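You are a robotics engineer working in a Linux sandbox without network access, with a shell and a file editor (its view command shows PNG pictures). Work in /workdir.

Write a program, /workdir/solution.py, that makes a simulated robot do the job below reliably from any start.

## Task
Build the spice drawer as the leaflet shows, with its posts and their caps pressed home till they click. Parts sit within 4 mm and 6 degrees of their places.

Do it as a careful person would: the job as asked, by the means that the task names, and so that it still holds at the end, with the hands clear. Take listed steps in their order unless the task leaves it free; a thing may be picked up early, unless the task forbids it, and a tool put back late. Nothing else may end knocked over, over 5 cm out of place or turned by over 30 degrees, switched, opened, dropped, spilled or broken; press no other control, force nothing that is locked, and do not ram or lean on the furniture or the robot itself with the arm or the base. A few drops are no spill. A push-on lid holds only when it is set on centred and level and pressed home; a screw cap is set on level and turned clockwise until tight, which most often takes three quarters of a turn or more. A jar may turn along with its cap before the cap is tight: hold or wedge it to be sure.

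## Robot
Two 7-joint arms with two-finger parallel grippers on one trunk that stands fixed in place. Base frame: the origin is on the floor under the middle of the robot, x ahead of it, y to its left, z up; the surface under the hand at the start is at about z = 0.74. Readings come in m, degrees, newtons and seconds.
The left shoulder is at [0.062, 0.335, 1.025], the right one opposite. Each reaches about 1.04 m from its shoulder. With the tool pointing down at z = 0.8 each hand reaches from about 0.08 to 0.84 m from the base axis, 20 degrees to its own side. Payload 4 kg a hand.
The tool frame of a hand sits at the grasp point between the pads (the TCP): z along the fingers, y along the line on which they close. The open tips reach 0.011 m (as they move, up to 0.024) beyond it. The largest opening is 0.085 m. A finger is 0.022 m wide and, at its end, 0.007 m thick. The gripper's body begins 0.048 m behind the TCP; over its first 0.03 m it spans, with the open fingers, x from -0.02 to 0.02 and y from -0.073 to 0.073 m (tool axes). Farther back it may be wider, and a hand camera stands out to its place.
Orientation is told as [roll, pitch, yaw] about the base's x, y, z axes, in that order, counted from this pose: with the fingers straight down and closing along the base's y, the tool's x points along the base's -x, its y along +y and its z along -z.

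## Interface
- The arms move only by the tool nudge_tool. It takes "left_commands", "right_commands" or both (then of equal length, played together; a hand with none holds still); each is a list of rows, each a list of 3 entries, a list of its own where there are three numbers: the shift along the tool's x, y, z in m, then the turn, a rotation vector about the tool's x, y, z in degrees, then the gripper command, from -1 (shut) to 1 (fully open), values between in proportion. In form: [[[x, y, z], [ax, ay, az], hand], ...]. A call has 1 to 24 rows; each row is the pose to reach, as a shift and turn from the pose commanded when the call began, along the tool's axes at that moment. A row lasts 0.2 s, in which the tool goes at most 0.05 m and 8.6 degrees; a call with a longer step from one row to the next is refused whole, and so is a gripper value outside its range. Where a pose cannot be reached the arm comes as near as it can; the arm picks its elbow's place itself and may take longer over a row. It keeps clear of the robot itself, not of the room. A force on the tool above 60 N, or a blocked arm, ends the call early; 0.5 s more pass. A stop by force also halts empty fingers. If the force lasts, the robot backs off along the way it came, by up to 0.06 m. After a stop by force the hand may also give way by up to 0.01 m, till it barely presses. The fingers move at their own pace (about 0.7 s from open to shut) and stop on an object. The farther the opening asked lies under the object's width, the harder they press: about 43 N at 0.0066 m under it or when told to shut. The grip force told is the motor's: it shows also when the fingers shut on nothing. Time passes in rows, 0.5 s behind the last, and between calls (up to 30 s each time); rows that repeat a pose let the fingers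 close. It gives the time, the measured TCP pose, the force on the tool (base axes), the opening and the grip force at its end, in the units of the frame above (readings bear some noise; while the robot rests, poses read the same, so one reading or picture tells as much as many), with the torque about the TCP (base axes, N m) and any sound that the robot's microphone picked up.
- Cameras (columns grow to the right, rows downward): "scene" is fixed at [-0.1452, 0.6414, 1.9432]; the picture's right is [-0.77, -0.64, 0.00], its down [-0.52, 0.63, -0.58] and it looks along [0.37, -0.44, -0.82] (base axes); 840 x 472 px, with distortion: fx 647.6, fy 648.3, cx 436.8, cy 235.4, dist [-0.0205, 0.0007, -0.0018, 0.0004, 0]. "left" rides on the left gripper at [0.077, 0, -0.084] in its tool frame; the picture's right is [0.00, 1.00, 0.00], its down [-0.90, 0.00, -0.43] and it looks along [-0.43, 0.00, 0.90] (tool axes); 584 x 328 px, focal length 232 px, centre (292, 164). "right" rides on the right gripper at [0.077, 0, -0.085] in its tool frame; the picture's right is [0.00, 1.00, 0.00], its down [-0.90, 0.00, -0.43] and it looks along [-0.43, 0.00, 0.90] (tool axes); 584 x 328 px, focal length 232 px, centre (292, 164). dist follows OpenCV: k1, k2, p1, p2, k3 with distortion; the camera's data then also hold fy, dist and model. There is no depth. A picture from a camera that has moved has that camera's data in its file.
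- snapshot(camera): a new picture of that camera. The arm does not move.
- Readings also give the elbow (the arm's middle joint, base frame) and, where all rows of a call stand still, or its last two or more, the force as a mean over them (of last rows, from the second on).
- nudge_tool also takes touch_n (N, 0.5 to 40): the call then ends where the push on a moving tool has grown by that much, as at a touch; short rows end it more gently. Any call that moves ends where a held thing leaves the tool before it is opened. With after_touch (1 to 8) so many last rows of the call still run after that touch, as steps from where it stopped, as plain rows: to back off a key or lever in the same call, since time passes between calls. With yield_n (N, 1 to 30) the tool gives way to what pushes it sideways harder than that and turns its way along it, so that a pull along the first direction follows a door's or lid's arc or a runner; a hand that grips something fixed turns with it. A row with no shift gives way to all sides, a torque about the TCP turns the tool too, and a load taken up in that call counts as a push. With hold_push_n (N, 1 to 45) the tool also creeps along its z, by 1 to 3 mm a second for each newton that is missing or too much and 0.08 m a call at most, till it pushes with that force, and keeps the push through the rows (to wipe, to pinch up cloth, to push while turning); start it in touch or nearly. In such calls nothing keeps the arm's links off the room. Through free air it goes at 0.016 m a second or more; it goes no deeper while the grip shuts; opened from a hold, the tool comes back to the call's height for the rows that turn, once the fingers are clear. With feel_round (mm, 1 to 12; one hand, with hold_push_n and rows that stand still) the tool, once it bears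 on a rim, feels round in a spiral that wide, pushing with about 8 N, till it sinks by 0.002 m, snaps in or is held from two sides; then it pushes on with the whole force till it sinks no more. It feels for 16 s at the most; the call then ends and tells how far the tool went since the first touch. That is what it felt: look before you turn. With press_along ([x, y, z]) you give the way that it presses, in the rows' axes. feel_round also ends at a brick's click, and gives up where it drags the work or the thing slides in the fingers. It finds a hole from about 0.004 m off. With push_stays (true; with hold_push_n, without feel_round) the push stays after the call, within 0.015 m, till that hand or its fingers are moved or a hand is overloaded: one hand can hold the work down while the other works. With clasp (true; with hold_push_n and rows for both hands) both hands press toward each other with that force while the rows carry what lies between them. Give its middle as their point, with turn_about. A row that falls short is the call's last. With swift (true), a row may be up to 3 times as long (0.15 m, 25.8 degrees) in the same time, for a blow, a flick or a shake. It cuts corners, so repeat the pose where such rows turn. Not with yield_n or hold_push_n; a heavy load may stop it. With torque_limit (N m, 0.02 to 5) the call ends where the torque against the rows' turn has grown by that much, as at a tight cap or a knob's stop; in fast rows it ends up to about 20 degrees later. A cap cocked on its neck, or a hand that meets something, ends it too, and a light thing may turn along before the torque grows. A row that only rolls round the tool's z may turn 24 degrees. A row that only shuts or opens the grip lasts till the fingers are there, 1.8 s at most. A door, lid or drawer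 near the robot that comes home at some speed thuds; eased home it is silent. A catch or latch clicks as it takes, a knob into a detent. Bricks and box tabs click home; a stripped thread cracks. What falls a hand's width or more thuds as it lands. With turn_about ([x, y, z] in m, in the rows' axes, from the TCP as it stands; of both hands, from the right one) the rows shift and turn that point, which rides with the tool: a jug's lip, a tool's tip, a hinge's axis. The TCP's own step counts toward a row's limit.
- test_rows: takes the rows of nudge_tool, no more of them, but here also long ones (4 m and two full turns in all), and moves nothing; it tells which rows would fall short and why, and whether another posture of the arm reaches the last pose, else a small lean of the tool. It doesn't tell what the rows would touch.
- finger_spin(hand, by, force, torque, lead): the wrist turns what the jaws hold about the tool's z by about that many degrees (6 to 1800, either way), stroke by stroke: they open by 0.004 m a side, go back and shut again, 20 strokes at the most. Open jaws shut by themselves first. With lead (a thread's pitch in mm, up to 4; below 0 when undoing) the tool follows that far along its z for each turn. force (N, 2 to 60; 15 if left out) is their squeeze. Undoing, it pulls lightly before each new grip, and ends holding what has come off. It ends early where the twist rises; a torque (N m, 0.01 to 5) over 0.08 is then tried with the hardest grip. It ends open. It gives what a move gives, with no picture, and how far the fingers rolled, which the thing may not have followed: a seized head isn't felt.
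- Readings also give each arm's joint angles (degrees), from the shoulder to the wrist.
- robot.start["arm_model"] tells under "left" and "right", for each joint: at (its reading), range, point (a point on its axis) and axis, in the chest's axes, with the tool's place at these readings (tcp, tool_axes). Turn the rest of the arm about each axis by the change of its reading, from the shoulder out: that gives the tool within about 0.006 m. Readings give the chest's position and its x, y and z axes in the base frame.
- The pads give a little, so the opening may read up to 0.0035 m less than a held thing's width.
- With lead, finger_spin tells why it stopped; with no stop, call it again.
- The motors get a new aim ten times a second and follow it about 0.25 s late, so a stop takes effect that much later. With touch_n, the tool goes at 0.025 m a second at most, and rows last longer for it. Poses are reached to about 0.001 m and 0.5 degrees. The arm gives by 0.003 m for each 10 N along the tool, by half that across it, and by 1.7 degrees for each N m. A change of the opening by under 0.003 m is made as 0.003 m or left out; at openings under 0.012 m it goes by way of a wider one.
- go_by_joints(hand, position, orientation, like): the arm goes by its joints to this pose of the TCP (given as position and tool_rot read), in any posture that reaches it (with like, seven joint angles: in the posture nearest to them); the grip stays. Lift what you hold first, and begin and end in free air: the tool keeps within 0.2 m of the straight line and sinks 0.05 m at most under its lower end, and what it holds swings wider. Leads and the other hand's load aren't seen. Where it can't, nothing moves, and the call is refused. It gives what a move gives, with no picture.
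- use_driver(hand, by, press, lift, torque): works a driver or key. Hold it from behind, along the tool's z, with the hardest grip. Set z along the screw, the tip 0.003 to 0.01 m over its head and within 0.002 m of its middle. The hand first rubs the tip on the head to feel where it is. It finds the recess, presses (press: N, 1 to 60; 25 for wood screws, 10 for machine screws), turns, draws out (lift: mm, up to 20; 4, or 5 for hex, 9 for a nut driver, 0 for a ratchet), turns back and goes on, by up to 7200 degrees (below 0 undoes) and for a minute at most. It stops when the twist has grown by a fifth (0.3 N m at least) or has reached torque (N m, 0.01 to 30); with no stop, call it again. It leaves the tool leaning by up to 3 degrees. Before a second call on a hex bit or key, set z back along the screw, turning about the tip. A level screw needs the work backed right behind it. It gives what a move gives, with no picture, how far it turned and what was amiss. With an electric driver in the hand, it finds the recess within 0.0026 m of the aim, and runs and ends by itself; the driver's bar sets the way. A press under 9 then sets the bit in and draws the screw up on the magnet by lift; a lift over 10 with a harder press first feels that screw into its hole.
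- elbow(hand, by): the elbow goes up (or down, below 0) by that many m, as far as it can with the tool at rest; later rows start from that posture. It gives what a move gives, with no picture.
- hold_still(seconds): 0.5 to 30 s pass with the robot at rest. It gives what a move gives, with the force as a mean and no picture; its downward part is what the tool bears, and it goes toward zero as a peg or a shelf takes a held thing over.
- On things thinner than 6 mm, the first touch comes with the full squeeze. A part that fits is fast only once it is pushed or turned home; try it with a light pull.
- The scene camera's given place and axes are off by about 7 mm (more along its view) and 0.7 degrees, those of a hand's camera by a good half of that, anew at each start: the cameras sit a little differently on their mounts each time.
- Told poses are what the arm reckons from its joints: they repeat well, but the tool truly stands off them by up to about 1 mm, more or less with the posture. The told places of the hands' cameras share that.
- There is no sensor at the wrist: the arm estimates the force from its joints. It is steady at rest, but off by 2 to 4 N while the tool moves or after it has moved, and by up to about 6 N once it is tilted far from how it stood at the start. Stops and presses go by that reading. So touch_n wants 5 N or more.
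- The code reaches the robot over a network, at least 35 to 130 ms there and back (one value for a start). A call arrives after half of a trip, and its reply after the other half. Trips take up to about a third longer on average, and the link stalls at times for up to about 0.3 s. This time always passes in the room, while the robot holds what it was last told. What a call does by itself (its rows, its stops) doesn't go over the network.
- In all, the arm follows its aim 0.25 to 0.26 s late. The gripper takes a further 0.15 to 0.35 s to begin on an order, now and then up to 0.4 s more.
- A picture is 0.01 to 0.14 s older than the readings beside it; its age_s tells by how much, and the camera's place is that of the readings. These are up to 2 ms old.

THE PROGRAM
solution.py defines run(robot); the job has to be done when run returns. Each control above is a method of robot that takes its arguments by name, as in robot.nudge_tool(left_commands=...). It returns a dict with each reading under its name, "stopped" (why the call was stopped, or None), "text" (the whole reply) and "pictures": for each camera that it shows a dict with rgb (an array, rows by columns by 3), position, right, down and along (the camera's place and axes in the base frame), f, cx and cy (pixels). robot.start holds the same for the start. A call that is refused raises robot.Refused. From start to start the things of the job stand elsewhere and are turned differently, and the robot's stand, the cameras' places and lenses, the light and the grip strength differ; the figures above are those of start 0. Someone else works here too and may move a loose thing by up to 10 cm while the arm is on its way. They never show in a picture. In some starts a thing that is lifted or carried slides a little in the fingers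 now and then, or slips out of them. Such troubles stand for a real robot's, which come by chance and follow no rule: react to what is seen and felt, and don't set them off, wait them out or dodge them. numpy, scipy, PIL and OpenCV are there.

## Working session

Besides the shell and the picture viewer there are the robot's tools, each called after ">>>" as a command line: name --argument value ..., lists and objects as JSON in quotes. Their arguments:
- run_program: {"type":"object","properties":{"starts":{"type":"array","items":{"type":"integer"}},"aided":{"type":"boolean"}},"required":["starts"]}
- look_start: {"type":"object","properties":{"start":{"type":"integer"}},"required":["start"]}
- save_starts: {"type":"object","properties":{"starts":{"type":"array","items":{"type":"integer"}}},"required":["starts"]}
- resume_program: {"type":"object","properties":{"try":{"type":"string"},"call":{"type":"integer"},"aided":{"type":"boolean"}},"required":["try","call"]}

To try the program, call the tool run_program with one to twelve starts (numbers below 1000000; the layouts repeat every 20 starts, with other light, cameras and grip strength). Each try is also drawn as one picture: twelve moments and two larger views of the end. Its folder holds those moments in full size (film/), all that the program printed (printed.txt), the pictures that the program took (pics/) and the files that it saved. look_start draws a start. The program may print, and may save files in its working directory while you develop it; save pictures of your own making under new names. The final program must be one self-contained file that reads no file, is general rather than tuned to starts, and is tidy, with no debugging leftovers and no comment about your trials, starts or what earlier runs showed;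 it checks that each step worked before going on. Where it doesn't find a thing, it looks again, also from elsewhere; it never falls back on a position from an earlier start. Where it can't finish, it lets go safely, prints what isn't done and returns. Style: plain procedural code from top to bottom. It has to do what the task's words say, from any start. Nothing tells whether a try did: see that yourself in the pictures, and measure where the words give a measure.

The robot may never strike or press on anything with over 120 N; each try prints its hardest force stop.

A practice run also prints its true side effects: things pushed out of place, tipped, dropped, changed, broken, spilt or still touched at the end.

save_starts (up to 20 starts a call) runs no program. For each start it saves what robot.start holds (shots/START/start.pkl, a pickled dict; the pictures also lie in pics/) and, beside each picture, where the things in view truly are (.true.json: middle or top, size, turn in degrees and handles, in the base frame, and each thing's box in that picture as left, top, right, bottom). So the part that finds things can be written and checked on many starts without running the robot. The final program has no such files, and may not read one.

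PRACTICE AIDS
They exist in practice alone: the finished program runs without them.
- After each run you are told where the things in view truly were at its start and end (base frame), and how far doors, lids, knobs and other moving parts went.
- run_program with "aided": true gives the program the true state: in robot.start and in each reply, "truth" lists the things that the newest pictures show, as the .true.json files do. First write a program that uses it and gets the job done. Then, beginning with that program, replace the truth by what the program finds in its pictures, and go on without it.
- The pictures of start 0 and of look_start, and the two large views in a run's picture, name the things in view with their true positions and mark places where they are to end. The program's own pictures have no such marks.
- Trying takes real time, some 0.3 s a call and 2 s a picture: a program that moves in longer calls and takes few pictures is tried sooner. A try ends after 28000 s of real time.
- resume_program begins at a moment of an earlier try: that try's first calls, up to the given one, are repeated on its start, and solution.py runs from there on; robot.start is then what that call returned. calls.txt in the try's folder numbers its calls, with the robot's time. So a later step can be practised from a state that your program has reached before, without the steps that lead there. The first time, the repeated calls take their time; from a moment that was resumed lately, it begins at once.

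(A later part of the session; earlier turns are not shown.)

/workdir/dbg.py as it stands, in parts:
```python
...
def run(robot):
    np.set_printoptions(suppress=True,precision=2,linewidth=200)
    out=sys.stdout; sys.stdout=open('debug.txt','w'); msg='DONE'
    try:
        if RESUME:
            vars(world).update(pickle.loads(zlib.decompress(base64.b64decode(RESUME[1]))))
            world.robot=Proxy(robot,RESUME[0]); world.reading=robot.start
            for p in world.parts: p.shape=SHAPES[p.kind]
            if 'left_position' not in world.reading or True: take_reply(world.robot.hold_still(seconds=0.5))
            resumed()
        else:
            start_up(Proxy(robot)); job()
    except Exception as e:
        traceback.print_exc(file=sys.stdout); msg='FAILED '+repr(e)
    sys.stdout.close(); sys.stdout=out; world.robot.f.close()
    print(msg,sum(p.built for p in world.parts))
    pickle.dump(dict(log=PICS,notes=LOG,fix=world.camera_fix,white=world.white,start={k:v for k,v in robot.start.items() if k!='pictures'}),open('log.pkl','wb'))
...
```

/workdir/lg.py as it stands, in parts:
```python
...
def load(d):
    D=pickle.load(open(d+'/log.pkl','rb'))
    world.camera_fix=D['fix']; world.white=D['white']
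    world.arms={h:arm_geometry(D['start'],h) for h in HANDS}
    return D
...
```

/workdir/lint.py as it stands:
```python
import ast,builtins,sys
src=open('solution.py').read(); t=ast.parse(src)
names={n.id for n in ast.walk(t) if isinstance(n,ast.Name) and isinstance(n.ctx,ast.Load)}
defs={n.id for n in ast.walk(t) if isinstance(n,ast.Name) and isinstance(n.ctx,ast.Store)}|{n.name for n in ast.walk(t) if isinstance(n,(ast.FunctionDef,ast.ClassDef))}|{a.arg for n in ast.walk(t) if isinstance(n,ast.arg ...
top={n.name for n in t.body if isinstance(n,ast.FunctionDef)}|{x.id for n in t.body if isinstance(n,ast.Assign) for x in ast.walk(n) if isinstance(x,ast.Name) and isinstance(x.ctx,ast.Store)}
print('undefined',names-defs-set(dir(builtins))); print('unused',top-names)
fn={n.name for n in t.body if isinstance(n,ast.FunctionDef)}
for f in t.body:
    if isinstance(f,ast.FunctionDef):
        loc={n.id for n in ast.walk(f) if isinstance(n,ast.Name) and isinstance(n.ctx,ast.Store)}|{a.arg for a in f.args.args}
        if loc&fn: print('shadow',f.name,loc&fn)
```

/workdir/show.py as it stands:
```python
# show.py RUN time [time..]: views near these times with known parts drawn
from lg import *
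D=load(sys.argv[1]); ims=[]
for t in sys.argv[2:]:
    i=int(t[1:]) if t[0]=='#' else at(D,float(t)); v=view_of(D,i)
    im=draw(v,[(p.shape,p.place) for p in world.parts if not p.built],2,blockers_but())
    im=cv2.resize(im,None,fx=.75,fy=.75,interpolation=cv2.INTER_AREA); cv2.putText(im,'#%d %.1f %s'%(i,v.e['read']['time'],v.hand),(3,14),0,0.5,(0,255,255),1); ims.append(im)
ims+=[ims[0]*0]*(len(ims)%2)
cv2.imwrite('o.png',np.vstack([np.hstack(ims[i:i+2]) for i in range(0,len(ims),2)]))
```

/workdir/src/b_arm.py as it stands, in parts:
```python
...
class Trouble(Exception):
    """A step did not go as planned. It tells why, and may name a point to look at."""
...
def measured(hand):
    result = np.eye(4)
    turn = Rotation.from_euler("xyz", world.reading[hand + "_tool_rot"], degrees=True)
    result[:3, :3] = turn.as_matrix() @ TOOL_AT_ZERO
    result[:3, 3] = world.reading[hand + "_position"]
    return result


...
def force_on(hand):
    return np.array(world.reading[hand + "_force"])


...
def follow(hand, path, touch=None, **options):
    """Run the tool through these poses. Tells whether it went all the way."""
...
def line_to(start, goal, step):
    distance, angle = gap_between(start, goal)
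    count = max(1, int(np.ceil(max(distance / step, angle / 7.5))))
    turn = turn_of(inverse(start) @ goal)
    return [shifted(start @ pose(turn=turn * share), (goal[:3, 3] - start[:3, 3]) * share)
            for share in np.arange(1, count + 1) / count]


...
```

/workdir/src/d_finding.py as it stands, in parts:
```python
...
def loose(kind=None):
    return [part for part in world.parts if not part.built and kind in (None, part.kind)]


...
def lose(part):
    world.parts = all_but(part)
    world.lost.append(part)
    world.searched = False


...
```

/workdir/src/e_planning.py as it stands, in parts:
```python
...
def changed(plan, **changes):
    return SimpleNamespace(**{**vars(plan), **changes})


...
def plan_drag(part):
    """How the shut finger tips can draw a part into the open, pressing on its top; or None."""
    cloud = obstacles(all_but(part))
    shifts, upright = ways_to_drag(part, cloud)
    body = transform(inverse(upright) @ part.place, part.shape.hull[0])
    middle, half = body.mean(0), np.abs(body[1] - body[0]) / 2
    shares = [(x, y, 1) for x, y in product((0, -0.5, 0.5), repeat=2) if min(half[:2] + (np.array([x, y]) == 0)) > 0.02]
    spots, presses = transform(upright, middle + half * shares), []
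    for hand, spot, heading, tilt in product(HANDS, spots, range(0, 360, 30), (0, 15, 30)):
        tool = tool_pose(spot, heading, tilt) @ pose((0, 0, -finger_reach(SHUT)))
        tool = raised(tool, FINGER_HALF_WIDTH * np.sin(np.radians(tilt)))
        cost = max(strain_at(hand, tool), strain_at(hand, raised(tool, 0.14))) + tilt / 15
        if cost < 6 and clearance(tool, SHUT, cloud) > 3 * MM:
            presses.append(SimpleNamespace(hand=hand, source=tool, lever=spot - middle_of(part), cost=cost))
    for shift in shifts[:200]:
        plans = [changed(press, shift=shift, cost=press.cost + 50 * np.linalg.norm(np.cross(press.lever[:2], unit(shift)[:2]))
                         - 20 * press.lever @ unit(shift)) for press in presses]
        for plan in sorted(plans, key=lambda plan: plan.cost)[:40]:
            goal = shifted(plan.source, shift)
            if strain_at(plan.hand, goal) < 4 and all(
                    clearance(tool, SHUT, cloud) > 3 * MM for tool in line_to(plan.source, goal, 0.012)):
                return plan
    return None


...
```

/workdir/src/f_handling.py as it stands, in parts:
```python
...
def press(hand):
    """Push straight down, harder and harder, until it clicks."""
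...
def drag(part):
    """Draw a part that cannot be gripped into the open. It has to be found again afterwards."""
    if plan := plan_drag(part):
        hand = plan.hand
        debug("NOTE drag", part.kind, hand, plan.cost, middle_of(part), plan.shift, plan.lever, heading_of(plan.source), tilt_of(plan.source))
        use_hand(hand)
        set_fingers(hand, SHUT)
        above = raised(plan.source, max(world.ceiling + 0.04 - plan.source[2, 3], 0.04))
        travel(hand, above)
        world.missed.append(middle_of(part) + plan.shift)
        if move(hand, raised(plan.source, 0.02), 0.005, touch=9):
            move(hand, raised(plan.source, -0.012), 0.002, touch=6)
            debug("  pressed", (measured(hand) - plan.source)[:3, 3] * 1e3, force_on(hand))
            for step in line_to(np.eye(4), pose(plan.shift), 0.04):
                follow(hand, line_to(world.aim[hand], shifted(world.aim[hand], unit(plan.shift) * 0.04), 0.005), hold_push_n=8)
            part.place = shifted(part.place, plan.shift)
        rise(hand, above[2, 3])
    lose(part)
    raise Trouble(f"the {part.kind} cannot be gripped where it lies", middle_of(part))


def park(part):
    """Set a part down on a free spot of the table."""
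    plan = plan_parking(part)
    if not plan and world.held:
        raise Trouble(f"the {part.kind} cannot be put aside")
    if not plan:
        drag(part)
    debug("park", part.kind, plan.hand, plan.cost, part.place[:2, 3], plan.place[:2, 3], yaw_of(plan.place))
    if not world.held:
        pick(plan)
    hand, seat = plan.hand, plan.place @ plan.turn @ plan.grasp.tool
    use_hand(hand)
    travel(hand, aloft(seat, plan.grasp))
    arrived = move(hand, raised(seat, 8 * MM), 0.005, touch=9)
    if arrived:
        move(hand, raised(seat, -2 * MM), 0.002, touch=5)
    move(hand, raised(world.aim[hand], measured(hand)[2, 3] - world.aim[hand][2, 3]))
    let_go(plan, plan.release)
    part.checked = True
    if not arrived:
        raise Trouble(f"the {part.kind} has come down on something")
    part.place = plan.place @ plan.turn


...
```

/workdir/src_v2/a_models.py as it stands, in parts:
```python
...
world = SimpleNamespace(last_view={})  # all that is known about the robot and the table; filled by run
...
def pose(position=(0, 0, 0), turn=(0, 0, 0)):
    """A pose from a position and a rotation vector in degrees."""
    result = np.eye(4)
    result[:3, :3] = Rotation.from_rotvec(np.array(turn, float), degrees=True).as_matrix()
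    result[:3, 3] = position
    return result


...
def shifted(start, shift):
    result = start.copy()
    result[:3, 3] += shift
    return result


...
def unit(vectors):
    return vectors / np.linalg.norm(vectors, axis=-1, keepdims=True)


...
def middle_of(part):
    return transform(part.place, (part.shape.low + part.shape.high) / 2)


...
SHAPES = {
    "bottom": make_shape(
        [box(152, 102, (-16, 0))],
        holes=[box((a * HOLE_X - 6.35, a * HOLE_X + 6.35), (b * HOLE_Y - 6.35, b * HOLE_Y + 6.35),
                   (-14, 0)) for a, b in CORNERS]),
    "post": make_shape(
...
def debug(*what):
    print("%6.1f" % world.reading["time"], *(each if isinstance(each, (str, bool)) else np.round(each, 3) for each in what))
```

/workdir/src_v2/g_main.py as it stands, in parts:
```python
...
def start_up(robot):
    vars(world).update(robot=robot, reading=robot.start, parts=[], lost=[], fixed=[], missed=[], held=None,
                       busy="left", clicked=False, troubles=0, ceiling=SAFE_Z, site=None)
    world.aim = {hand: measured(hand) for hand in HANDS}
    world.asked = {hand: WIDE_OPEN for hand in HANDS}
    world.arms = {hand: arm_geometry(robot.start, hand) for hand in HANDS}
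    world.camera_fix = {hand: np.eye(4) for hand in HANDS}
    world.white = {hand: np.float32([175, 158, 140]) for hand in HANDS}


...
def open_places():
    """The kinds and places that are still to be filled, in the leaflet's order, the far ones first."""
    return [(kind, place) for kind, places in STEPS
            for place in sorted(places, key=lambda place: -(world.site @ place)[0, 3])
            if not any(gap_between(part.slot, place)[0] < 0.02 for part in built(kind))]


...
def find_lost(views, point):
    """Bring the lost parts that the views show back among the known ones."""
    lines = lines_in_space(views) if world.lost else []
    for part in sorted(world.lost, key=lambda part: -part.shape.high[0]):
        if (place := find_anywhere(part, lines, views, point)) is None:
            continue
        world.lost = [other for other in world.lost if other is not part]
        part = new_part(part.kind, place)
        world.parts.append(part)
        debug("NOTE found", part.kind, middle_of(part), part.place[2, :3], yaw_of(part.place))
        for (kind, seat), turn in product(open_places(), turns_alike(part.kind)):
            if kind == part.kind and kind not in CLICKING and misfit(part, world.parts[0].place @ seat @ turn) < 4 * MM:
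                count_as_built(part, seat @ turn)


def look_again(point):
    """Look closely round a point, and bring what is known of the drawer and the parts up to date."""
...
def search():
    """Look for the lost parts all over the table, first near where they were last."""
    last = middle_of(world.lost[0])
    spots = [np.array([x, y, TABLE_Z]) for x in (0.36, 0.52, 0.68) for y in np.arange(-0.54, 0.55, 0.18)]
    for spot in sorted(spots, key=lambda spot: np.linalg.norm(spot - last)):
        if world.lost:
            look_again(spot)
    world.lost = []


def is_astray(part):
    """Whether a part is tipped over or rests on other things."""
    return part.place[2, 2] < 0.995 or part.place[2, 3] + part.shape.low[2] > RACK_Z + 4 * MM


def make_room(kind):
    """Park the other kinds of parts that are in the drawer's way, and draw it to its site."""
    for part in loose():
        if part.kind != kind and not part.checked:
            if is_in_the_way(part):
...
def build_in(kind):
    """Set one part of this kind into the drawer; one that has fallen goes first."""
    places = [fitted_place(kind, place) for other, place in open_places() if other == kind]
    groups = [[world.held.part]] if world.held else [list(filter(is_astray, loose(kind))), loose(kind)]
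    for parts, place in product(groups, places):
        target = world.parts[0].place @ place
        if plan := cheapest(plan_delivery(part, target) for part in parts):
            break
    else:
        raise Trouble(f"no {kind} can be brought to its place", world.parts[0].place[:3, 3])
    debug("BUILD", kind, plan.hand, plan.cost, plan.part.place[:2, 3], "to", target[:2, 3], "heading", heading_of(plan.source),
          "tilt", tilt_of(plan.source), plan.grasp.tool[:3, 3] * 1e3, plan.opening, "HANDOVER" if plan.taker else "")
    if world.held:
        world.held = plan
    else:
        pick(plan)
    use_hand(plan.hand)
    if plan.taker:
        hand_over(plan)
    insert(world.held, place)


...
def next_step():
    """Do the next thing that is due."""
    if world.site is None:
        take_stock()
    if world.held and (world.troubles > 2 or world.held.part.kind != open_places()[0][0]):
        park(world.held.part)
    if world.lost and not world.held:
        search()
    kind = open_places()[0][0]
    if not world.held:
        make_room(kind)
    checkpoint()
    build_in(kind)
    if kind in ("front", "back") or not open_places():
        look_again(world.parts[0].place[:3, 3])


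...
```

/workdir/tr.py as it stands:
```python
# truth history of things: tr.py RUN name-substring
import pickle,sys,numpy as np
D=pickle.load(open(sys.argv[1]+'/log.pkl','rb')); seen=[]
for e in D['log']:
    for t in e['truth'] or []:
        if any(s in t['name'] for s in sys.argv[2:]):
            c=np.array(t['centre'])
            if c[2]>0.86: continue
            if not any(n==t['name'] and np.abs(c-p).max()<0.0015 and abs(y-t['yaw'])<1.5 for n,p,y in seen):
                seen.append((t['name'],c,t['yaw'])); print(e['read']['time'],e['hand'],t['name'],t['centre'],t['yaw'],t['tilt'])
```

```bash
cd /workdir && python3 - <<'E'
def sub(f,a,b,n=1):
    s=open(f).read(); assert s.count(a)>=1,(f,a); open(f,'w').write(s.replace(a,b,n))
sub('src/f_handling.py','''            for step in line_to(np.eye(4), pose(plan.shift), 0.04):
                follow(hand, line_to(world.aim[hand], shifted(world.aim[hand], unit(plan.shift) * 0.04), 0.005), hold_push_n=8)
''','''            follow(hand, line_to(world.aim[hand], shifted(world.aim[hand], plan.shift), 0.004), hold_push_n=8)
            debug("  dragged", (measured(hand) - plan.source)[:3, 3] * 1e3, force_on(hand))
''')
sub('src/g_main.py','busy="left", clicked=False,','busy="left", clicked=False, searched=False,')
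sub('src/g_main.py','''        world.parts.append(part)
        debug("NOTE found"''','''        part.vague = is_astray(part) and np.linalg.norm((middle_of(part) - point)[:2]) > 0.06
        world.parts.append(part)
        debug("NOTE found"''')
sub('src/g_main.py','''        if world.lost:
            look_again(spot)
    world.lost = []
''','''        if world.lost:
            look_again(spot)
    world.searched = True


def track_down(kind):
    """Search for what is lost, and see from nearer what has only been seen from aside."""
    if world.lost and not (world.searched and loose(kind)):
        search()
    for part in loose():
        if part.vague:
            lose(part)
            look_again(middle_of(part))
''')
sub('src/g_main.py','''    if world.lost and not world.held:
        search()
    kind = open_places()[0][0]
    if not world.held:
        make_room(kind)
''','''    if not world.held:
        track_down(open_places()[0][0])
        make_room(open_places()[0][0])
    kind = open_places()[0][0]
''')
sub('src/g_main.py','''    else:
        raise Trouble(f"no {kind} can be brought to its place", world.parts[0].place[:3, 3])
''','''    else:
        if world.troubles and loose(kind):
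            park(world.held.part if world.held else loose(kind)[0])
        raise Trouble(f"no {kind} can be brought to its place", world.parts[0].place[:3, 3])
''')
E
sed -n '/^def build_in/,/^def stand_back/p' src/g_main.py | head -20; python3 build.py dbg.py && python3 lint.py
```

```text
def build_in(kind):
    """Set one part of this kind into the drawer; one that has fallen goes first."""
    places = [fitted_place(kind, place) for other, place in open_places() if other == kind]
    groups = [[world.held.part]] if world.held else [list(filter(is_astray, loose(kind))), loose(kind)]
    for parts, place in product(groups, places):
        target = world.parts[0].place @ place
        if plan := cheapest(plan_delivery(part, target) for part in parts):
            break
    else:
        if world.troubles and loose(kind):
            park(world.held.part if world.held else loose(kind)[0])
        raise Trouble(f"no {kind} can be brought to its place", world.parts[0].place[:3, 3])
    debug("BUILD", kind, plan.hand, plan.cost, plan.part.place[:2, 3], "to", target[:2, 3], "heading", heading_of(plan.source),
          "tilt", tilt_of(plan.source), plan.grasp.tool[:3, 3] * 1e3, plan.opening, "HANDOVER" if plan.taker else "")
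    if world.held:
        world.held = plan
    else:
        pick(plan)
    use_hand(plan.hand)
    if plan.taker:
undefined set()
unused {'run'}
shadow plan_drag {'press'}
```

```bash
cd /workdir && export OMP_NUM_THREADS=1 OPENBLAS_NUM_THREADS=1 && python3 - <<'E'
def sub(f,a,b,n=1):
    s=open(f).read(); assert s.count(a)>=1,(f,a); open(f,'w').write(s.replace(a,b,n))
sub('src/e_planning.py','''        plans = [changed(press, shift=shift, cost=press.cost + 50 * np.linalg.norm(np.cross(press.lever[:2], unit(shift)[:2]))
                         - 20 * press.lever @ unit(shift)) for press in presses]
''','''        way = unit(shift)
        plans = [changed(each, shift=shift, cost=each.cost + 50 * abs(np.cross(each.lever, way)[2]) - 20 * each.lever @ way)
                 for each in presses]
''')
sub('dbg.py','for p in world.parts: p.shape=SHAPES[p.kind]','for p in world.parts: p.shape=SHAPES[p.kind]; p.vague=getattr(p,"vague",is_astray(p) and not p.built)\n            world.searched=getattr(world,"searched",False)')
E
cat t34.py; python3 mkres.py runs/019_start69/ck_0619.pkl && python3 lint.py
```

```text
# plans for the recorded drops
from dr import *
import zlib
rows={(t,n):(k,r) for f in('fa.pkl','fb.pkl') for t,n,k,e,r in pickle.load(open(f,'rb')) if t=='P'}
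for name,D,n in drops(sys.argv[1]):
    if sys.argv[2:] and name not in sys.argv[2:]: continue
    v=view_of(D,n['first']); k,r=rows['P',name]
    if name[-1]=='0' or sys.argv[2:]: known=[]
    vars(world).update(fixed=n['fixed'],held=None,missed=[],site=world.parts[0].place)
    for kk,p in known: world.parts.append(new_part(kk,p))
    part=new_part(k,r.place); world.parts.append(part); known.append((k,r.place))
    world.ceiling=max(SAFE_Z, *(transform(p.place, p.shape.corners)[:, 2].max() + 0.014 for p in world.parts))
    for p in built()[1:]: p.slot=inverse(world.site)@p.place
    place=[p for kk,p in open_places() if kk==k][0]
    t=time.time(); plan=plan_delivery(part,world.site@place)
    print(name,'%-13s'%k,r.place[2,:3],middle_of(part),'%.1fs'%(time.time()-t),end=' ')
    if not plan:
        o=pick_options(part); print('NONE',len(o),len(with_room(o,'source',obstacles(all_but(part))))); continue
    print(plan.hand,'cost %.1f face %d w %.0f open %.0f tilt %.0f roll %.2f'%(plan.cost,plan.grasp.face,plan.grasp.width*1e3,plan.opening*1e3,tilt_of(plan.source),plan.source[2,1]),plan.grasp.tool[:3,3]*1e3,end=' ')
    if plan.taker: print('-> HAND',plan.taker.grasp.tool[:3,3]*1e3,'tilt %.0f'%tilt_of(plan.taker.goal),[(plan.meeting@p.grasp.tool)[:3,2] for p in (plan,plan.taker)],plan.meeting[:3,3],end='')
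    print(flush=True)
undefined set()
unused {'run'}
```

>>> resume_program --try "019_start69" --call 619 --aided true

```text
start 69: the program ran to its end; ended at 1722 s after 233 calls; force stops 0; side effects: none; picture: runs/020_start69/film.png
truly, at the start (base frame, m): drawer bottom middle [0.635, 0.0, 0.751], turned -90.0 degrees; drawer front middle [0.615, 0.218, 0.777], turned 0.0 degrees; drawer back middle [0.615, 0.278, 0.777], turned -180.0 degrees; drawer side middle [0.699, -0.186, 0.773], turned -2.0 degrees; long rail middle [0.628, 0.426, 0.747], turned -8.0 degrees; short rail middle [0.502, 0.091, 0.747], turned -90.0 degrees; drawer side middle [0.695, -0.26, 0.777], turned 0.0 degrees; long rail middle [0.575, 0.553, 0.747], turned -13.0 degrees; short rail middle [0.475, -0.118, 0.747], turned -65.0 degrees; short divider middle [0.695, -0.305, 0.773], turned 0.0 degrees; short divider middle [0.695, -0.35, 0.773], turned 0.0 degrees; short divider middle [0.695, -0.395, 0.773], turned 0.0 degrees; long divider middle [0.615, 0.33, 0.773], turned 0.0 degrees; corner post middle [0.555, -0.22, 0.796], turned -90.0 degrees; corner post middle [0.555, -0.28, 0.796], turned -90.0 degrees; corner post middle [0.555, -0.34, 0.796], turned -90.0 degrees
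truly, at the end (base frame, m): drawer bottom middle [0.635, 0.0, 0.751], turned -90.0 degrees; drawer front middle [0.542, 0.001, 0.792], turned -90.0 degrees; drawer back middle [0.719, 0.001, 0.792], turned 90.0 degrees; drawer side middle [0.635, -0.135, 0.792], turned 0.0 degrees; long rail middle [0.628, 0.426, 0.747], turned -8.0 degrees; short rail middle [0.435, 0.16, 0.747], turned -90.0 degrees; drawer side middle [0.635, 0.137, 0.792], turned 0.0 degrees; long rail middle [0.575, 0.553, 0.747], turned -13.0 degrees; short rail middle [0.475, -0.118, 0.747], turned -65.0 degrees; short divider middle [0.741, -0.185, 0.757], turned 0.0 degrees; short divider middle [0.635, 0.002, 0.788], turned 0.0 degrees; short divider middle [0.636, 0.066, 0.788], turned 0.0 degrees; long divider middle [0.615, 0.33, 0.773], turned 0.0 degrees; corner post middle [0.721, 0.136, 0.799], turned -90.0 degrees; corner post middle [0.549, -0.136, 0.799], turned -90.0 degrees; corner post middle [0.721, -0.136, 0.799], turned -90.0 degrees
FAILED RuntimeError('the short divider cannot be gripped where it lies') 11
```

```bash
cd /workdir && grep -vE "candidate|placed|drawer|confirm" runs/020_start69/debug.txt | cut -c1-190 | head -50; python3 tr.py runs/020_start69 "short divider" | tail -8
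```

```text
1040.4 NOTE found short divider [ 0.66 -0.18  0.77] [0.01 0.98 0.18] -0.215
CK 635 1040.4
1040.4 TROUBLE no short divider can be brought to its place [ 0.64 -0.    0.76]
CK 656 1092.8
1092.8 NOTE drag short divider right -0.414 [ 0.66 -0.18  0.77] [ 0.02 -0.01  0.  ] [ 0.04 -0.01  0.01] 60.0 0.0
1136.7   pressed [0.56 0.98 2.46] [-0.1 -1.3  0.1]
1138.5   dragged [ 21.16 -10.62  -4.24] [-3.5 -0.1  6.8]
1140.2 TROUBLE the short divider cannot be gripped where it lies [ 0.68 -0.2   0.77]
1184.0 NOTE found short divider [ 0.67 -0.18  0.77] [-0.01  0.99  0.16] -0.06
CK 684 1184.0
1184.0 NOTE drag short divider right -0.718 [ 0.67 -0.18  0.77] [ 0.04 -0.01  0.  ] [ 0.04 -0.01  0.  ] 60.0 0.0
1230.5   pressed [-0.25  1.08  4.39] [ 0.1 -0.1  2.2]
1233.1   dragged [38.35 -9.32 -3.01] [-4.6 -1.5  8.6]
1234.8 TROUBLE the short divider cannot be gripped where it lies [ 0.71 -0.19  0.77]
1279.8 NOTE found short divider [ 0.7  -0.19  0.76] [0.   0.83 0.55] -0.193
CK 713 1279.8
1279.8 NOTE drag short divider right 0.081 [ 0.7  -0.19  0.76] [ 0.05 -0.01  0.  ] [-0.  0.  0.] 60.0 0.0
1315.0   pressed [0.73 1.13 4.63] [0.3 0.8 2.3]
1318.0   dragged [ 47.23 -13.47   6.43] [-1.2 -0.1  6.9]
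1320.0 TROUBLE the short divider cannot be gripped where it lies [ 0.74 -0.2   0.76]
1363.1 NOTE found short divider [ 0.74 -0.19  0.76] [0.01 0.83 0.55] 7.544
CK 742 1363.1
1363.1 NOTE drag short divider right 0.174 [ 0.74 -0.19  0.76] [ 0.04 -0.01  0.  ] [ 0.04 -0.01  0.01] 0.0 15.0
1401.1   pressed [ 0.72  0.34 -8.08] [ 1.1 -1.1  3.3]
1403.5   dragged [ 37.92  -4.86 -18.38] [-1.6 -2.3  5.3]
1405.4 TROUBLE the short divider cannot be gripped where it lies [ 0.78 -0.19  0.76]
1445.6 NOTE found short divider [ 0.75 -0.18  0.76] [-0.04  0.9   0.44] -1.686
CK 770 1445.6
1445.6 NOTE drag short divider right -0.792 [ 0.75 -0.18  0.76] [-0.07 -0.02  0.  ] [-0.04 -0.01  0.01] 60.0 0.0
1479.6   pressed [ 0.34  0.01 -0.14] [ 0.8 -0.8  1.6]
1483.8   dragged [-43.16  -9.99 -16.74] [31.   4.6  6.9]
1485.7 TROUBLE the short divider cannot be gripped where it lies [ 0.68 -0.2   0.76]
1527.4 NOTE found short divider [ 0.75 -0.18  0.76] [-0.01  0.9   0.43] 0.248
1565.0 NOTE found short divider [ 0.75 -0.18  0.76] [-0.01  0.9   0.43] 0.248
CK 813 1565.0
1565.0 NOTE drag short divider right -0.796 [ 0.75 -0.18  0.76] [-0.04 -0.01  0.  ] [-0.04 -0.01  0.01] 30.0 0.0
1612.8   pressed [0.09 0.28 0.81] [-0.2 -1.5  1.6]
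1615.4   dragged [-37.22 -10.52 -12.79] [ 2.4 -0.2  4.3]
1617.3 TROUBLE the short divider cannot be gripped where it lies [ 0.71 -0.19  0.76]
1660.4 NOTE found short divider [ 0.74 -0.18  0.76] [-0.    0.89  0.45] 5.914
CK 842 1660.4
1660.4 NOTE drag short divider right 2.021 [ 0.74 -0.18  0.76] [ 0.13 -0.02  0.  ] [-0.04  0.01 -0.  ] 60.0 15.0
1705.2   pressed [0.24 0.59 1.87] [ 1.2 -2.3  0.7]
   !! 847 1711.1 stopped in row 24 (right hand): the arm was blocked (hand on something outside); the commanded pose is now the measured one []
1711.1   dragged [50.04 -3.81  5.67] [ 2.5 -0.5  2.4]
1713.1 TROUBLE the short divider cannot be gripped where it lies [ 0.87 -0.2   0.76]
Traceback (most recent call last):
  File "solution.py", line 2099, in run
    resumed()
    ~~~~~~~^^
1024.9 right short divider [0.635, 0.002, 0.788] 0.0 0
1024.9 right short divider [0.636, 0.066, 0.788] 0.0 0
1158.3 right short divider [0.672, -0.185, 0.757] 0.0 57
1253.4 right short divider [0.696, -0.185, 0.757] 0.0 57
1338.7 right short divider [0.739, -0.186, 0.758] 8.0 57
1423.8 right short divider [0.75, -0.181, 0.757] -2.0 64
1502.3 right short divider [0.749, -0.18, 0.757] 0.0 65
1634.6 right short divider [0.739, -0.182, 0.757] 6.0 64
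```

```bash
cd /workdir && export OMP_NUM_THREADS=1 OPENBLAS_NUM_THREADS=1 && python3 - <<'E'
from lg import *
D=load('runs/020_start69')
for i,e in enumerate(D['log'][:30]): print(i,e['read']['time'],end='; ')
E
python3 show.py runs/020_start69 '#7' '#9' '#11' '#13' '#28' '#31'
```

```text
0 1024.9; 1 1027.5; 2 1030.1; 3 1032.0; 4 1034.5; 5 1037.7; 6 1040.4; 7 1073.3; 8 1075.5; 9 1080.9; 10 1084.4; 11 1086.8; 12 1090.0; 13 1092.8; 14 1158.3; 15 1160.9; 16 1164.4; 17 1167.5; 18 1170.1; 19 1173.6; 20 1184.0; 21 1253.4; 22 1255.2; 23 1260.8; 24 1263.5; 25 1266.5; 26 1269.9; 27 1279.8; 28 1338.7; 29 1340.2; 
```

View /workdir/o.png

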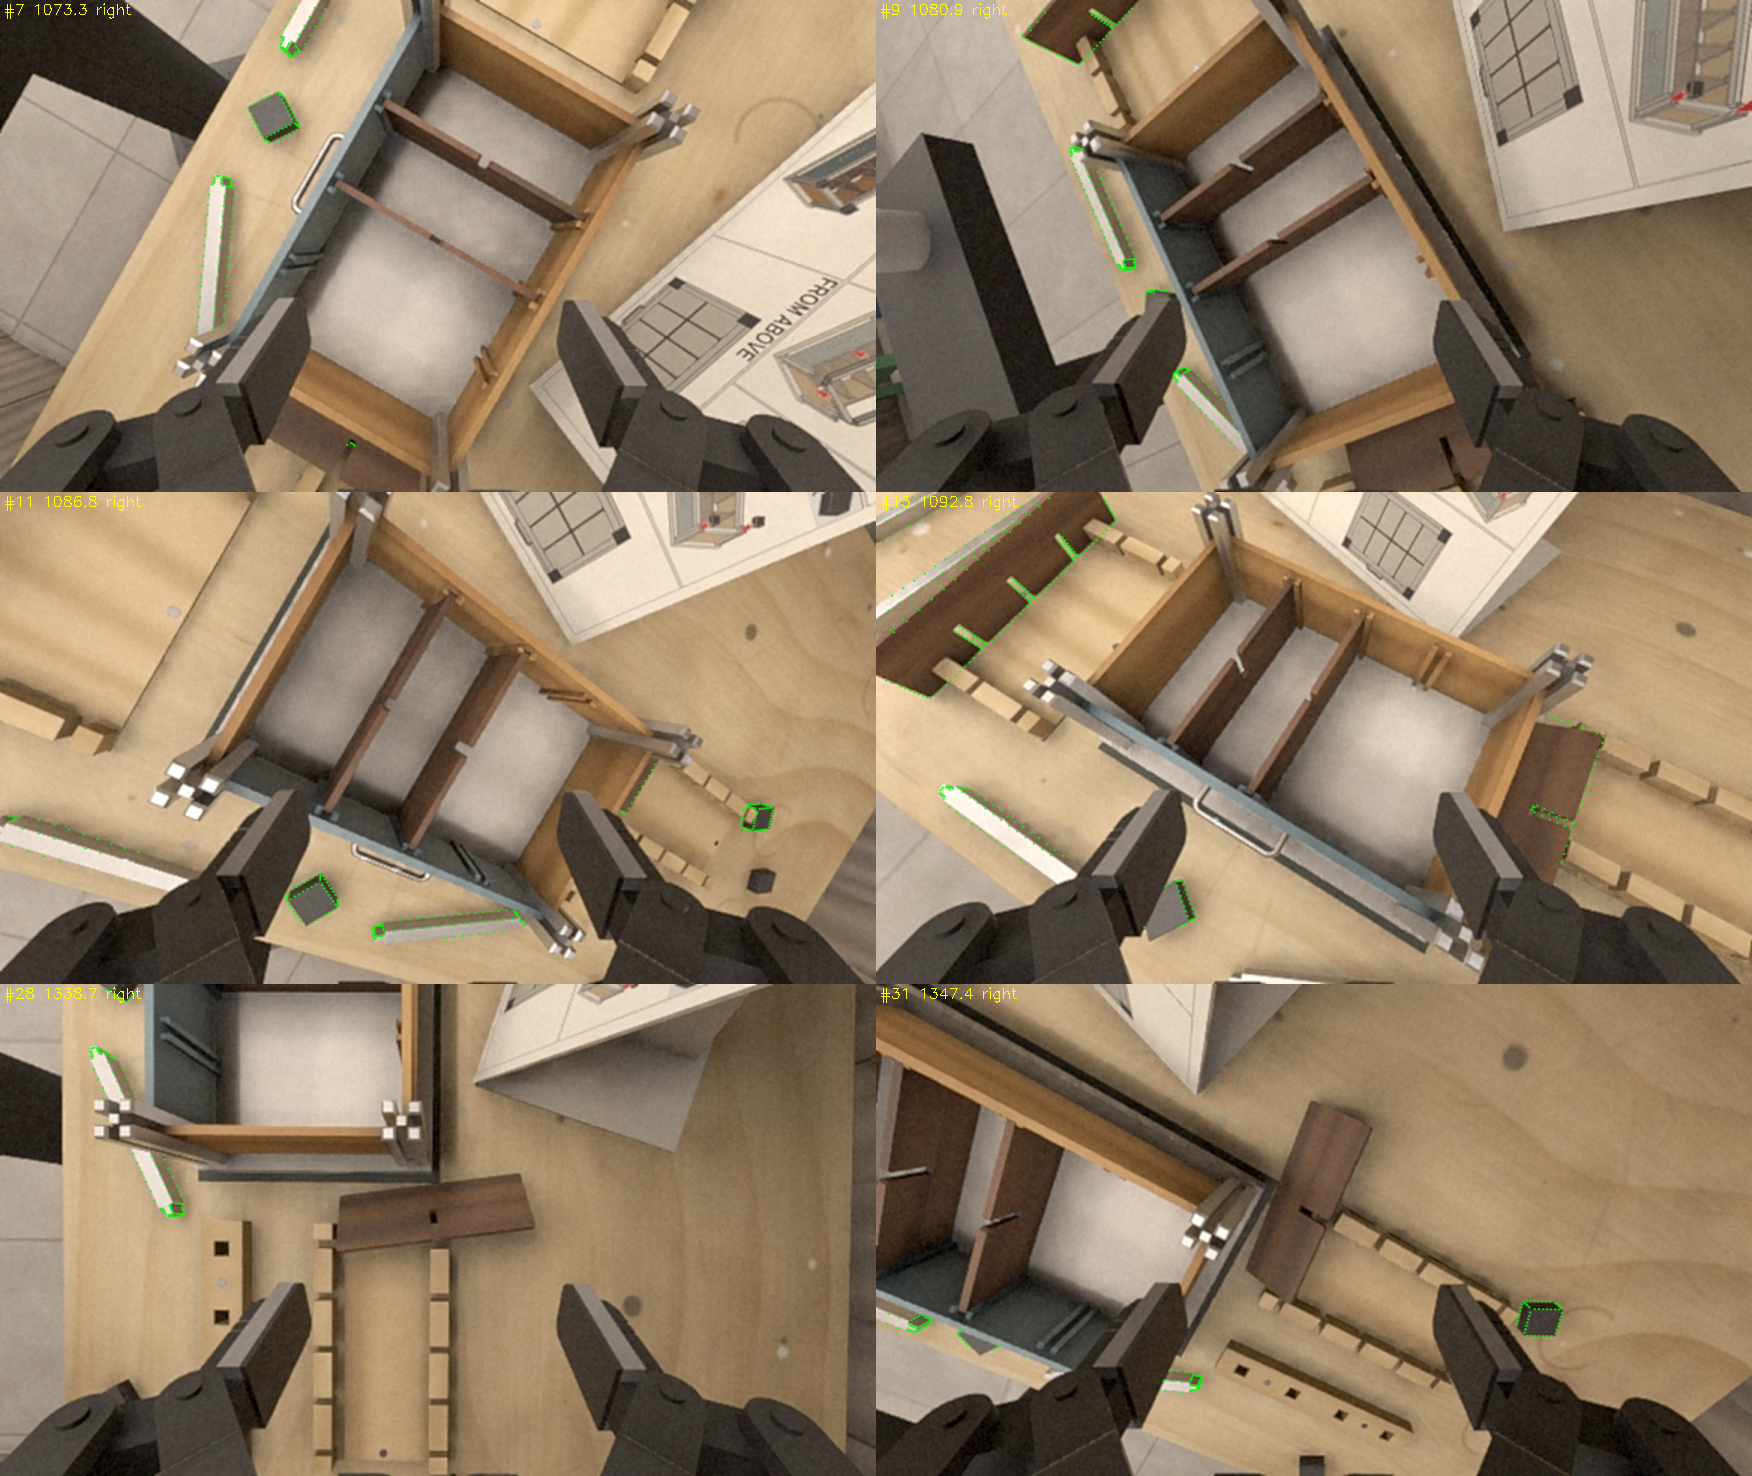

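```bash
cd /workdir && export OMP_NUM_THREADS=1 OPENBLAS_NUM_THREADS=1 && grep -E " cap " runs/019_start69/debug.txt | head -12; grep -E "candidate" runs/020_start69/debug.txt | head -8; python3 show.py runs/020_start69 '#0' '#1' '#2' '#4' '#5' '#6'
```

```text
 153.1 cap 1.33 0.854 280 [0.45 0.02 0.74] 147.293
 153.1 cap 1.28 0.876 259 [ 0.69 -0.53  0.74] 116.445
 153.1 cap 1.272 0.952 124 [ 0.45 -0.36  0.74] 119.193
 153.1 cap 1.208 0.853 232 [ 0.76 -0.45  0.74] 119.333
1040.4   candidate short divider 0.22 0.576 [ 0.66 -0.18  0.77] [0.01 0.97 0.24]
1040.4   candidate short divider 0.238 0.618 [ 0.66 -0.18  0.77] [0.01 0.98 0.18]
1040.4   candidate short divider 0.219 0.573 [ 0.66 -0.18  0.77] [0.01 0.97 0.23]
1040.4   candidate short divider 0.159 0.664 [ 0.74 -0.05  0.77] [ 0.01  0.02 -1.  ]
1184.0   candidate short divider 0.253 0.618 [ 0.67 -0.18  0.77] [-0.01  0.99  0.16]
1184.0   candidate short divider 0.242 0.586 [ 0.67 -0.18  0.77] [-0.01  0.99  0.16]
1184.0   candidate short divider 0.22 0.58 [ 0.67 -0.18  0.77] [0.01 0.97 0.26]
1184.0   candidate short divider 0.224 0.585 [ 0.67 -0.18  0.77] [0.   0.97 0.26]
```

View /workdir/o.png

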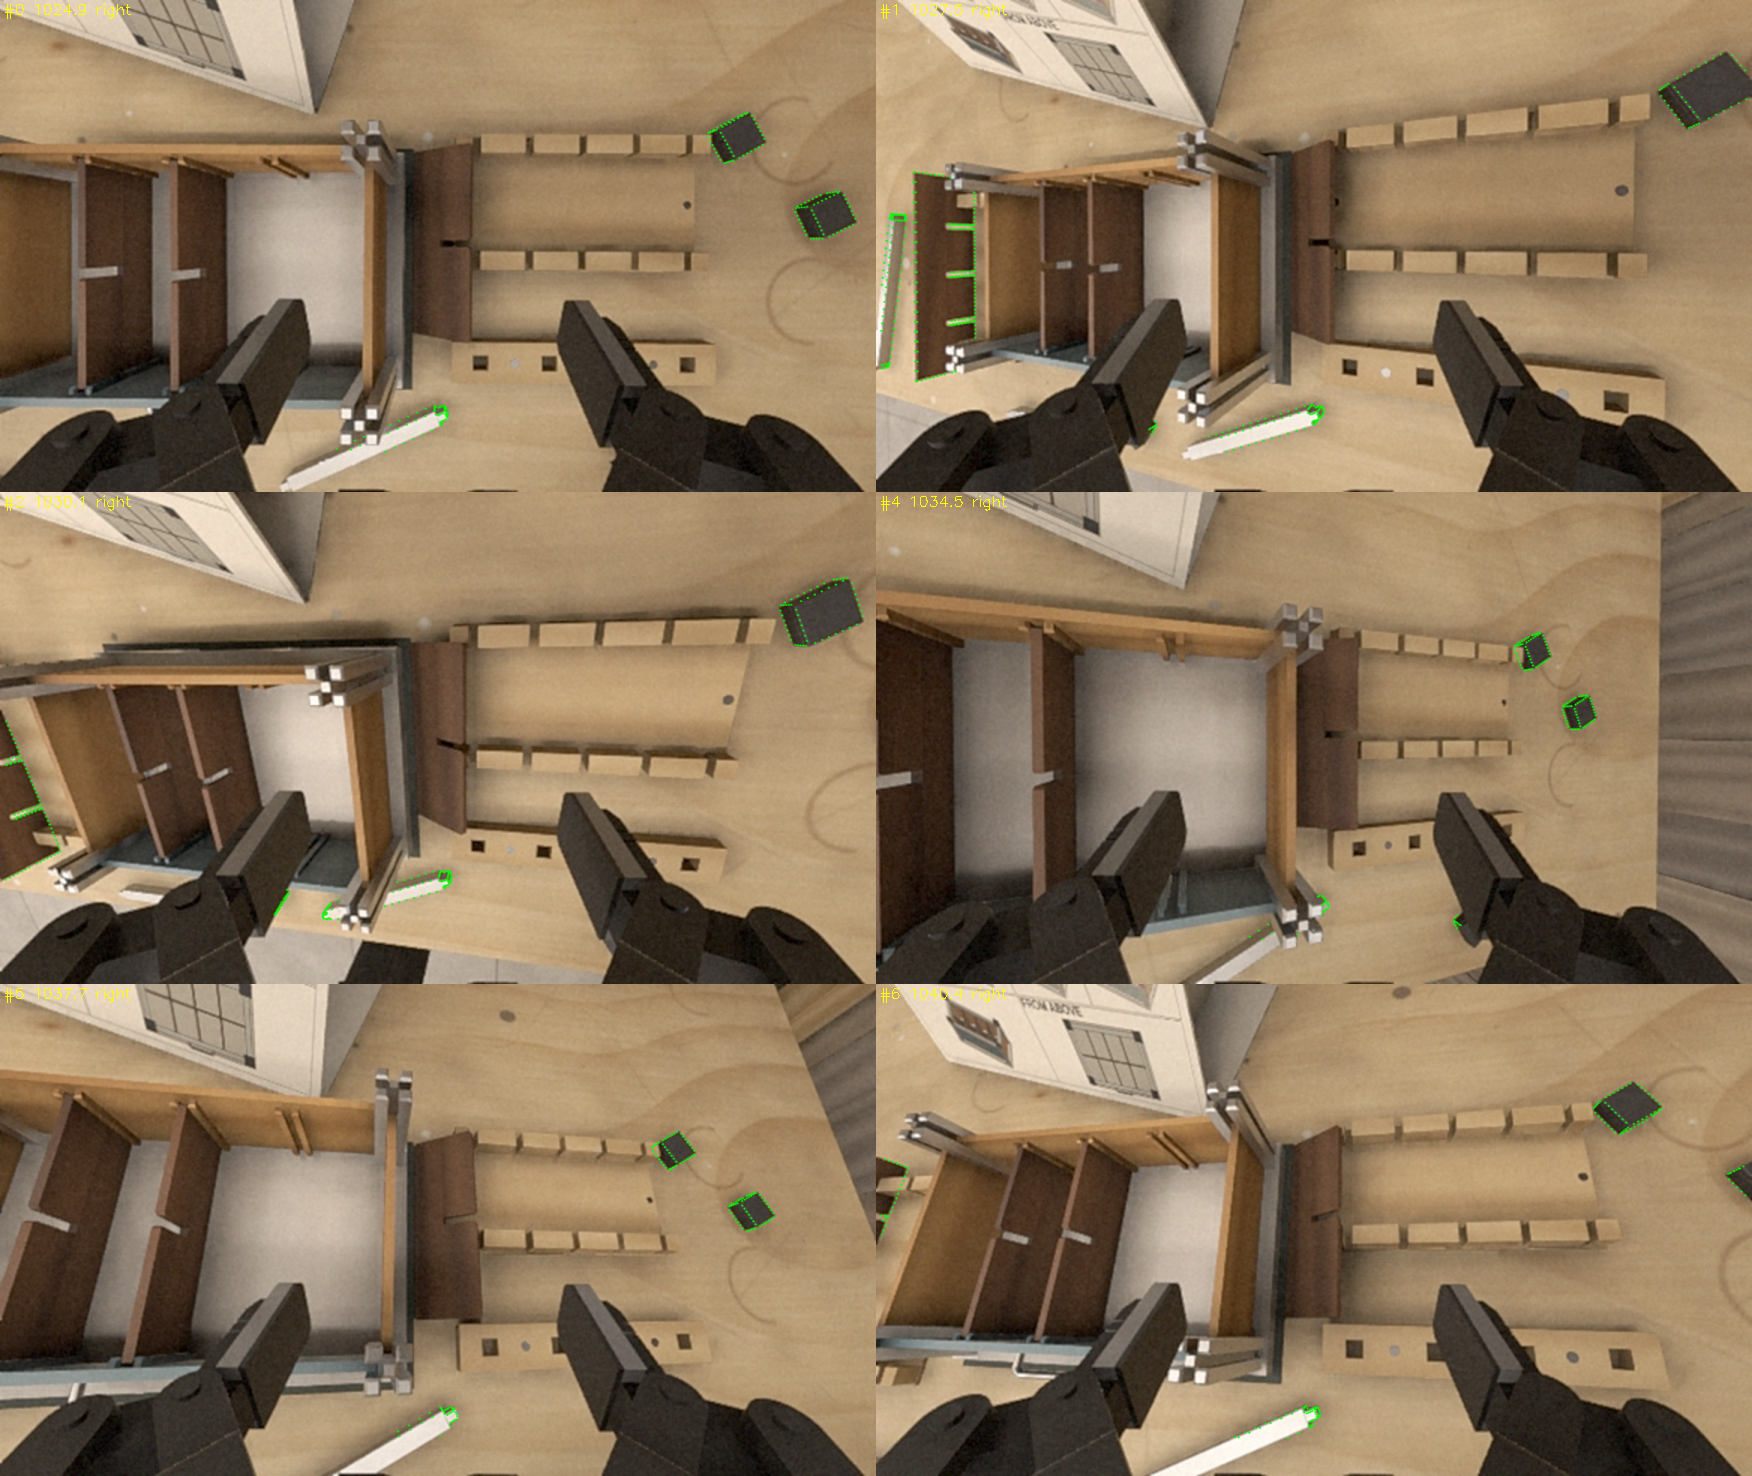

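```bash
cd /workdir && cat dr.py; sed -n 1,40p t33.py; grep -n "def tpose" -A14 off.py
```

```text
from lg import *
def drops(pat='runs/018_*'):
    for d in sorted(glob.glob(pat)):
        D=load(d)
        for j,n in enumerate([n for n in D['notes'] if n['tag']=='drop']): yield d[-2:]+'.%d'%j,D,n
if __name__=='__main__':
    ims=[]
    for name,D,n in drops():
        v=view_of(D,n['first']); im=(255*(v.rgb[:,:,::-1]/255)**0.75).astype(np.uint8)[20:290,110:470].copy()
        cv2.putText(im,name+' '+n['kind'],(3,14),0,0.5,(0,255,255),1); ims.append(im)
    ims+=[ims[0]*0]*(-len(ims)%5)
    rows=[np.hstack(ims[i:i+5]) for i in range(0,len(ims),5)]
    cv2.imwrite('o.png',np.vstack(rows[:4])); cv2.imwrite('o1.png',np.vstack(rows[4:]))
# positives and negatives for the finder
from dr import *
from fnd import *
from off import KIND
rows=[]
for name,D,n in drops(sys.argv[1]):
    V=[view_of(D,i) for i in range(n['first'],n['last'])]
    if name[-1]=='0': known=[]
    for k,p in known: world.parts.append(new_part(k,p))
    t=time.time(); L=lines_in_space(V); t1=time.time()
    R=find_anywhere(n['kind'],L,V); t2=time.time()
    T=[t for v in V for t in v.e['truth'] or [] if KIND.get(t['name'],t['name'])==n['kind']]
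    def show(tag,k,r):
        c=middle_of(new_part(k,r.place)); e=min([np.linalg.norm(c-t['centre']) for t in T],default=9)
        print(tag,name,'%-13s'%k,'err %6.1f'%(e*1e3),'sc %.2f sh %.2f n %4d m %4d like %.2f col %5.2f %5.2f low %.3f d %.2f'%(r.score,r.share,r.count,r.merit,r.like,*r.col,r.low,np.linalg.norm((c-n['at'][:3,3])[:2])),r.place[2,:3],r.all[-4:] if tag=='P' else '', '%.0f+%.0fs'%(t1-t,t2-t1) if tag=='P' else '',flush=True)
        rows.append((tag,name,k,e,r))
    if R:
        show('P',n['kind'],R[0]); known.append((n['kind'],R[0].place)); world.parts.append(new_part(*known[-1]))
        L=lines_in_space(V)
        for k in {n['kind'],list(COUNTS)[len(rows)%9]}:
            for r in find_anywhere(k,L,V)[:1]: show('N',k,r)
    else: print(name,'none')
pickle.dump(rows,open(sys.argv[2],'wb'))
22:def tpose(t):
23-    k=KIND.get(t['name'],t['name']); 
24-    if k not in SHAPES: k='cap' if 'cap' in k else None
25-    if k is None: return None,None
26-    s=SHAPES[k]; P=flat_pose(*t['centre'],t['yaw'])
27-    return k,P@pose(-(s.low+s.high)/2)
28-def draw(v,bodies,s=2,blockers=(),col=(0,255,0),im=None):
29-    if im is None: im=cv2.resize((255*(v.rgb[:,:,::-1]/255)**0.75).astype(np.uint8),None,fx=s,fy=s,interpolation=cv2.INTER_CUBIC)
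30-    if bodies:
31-        p,d=visible_edges(v,bodies,list(blockers))
32-        for q in project(v,p)[0]: cv2.circle(im,tuple(int(round(c*16)) for c in ((q+.5)*s-.5)),12,col,-1,cv2.LINE_AA,4)
33-    return im
34-from vis0 import tile
```

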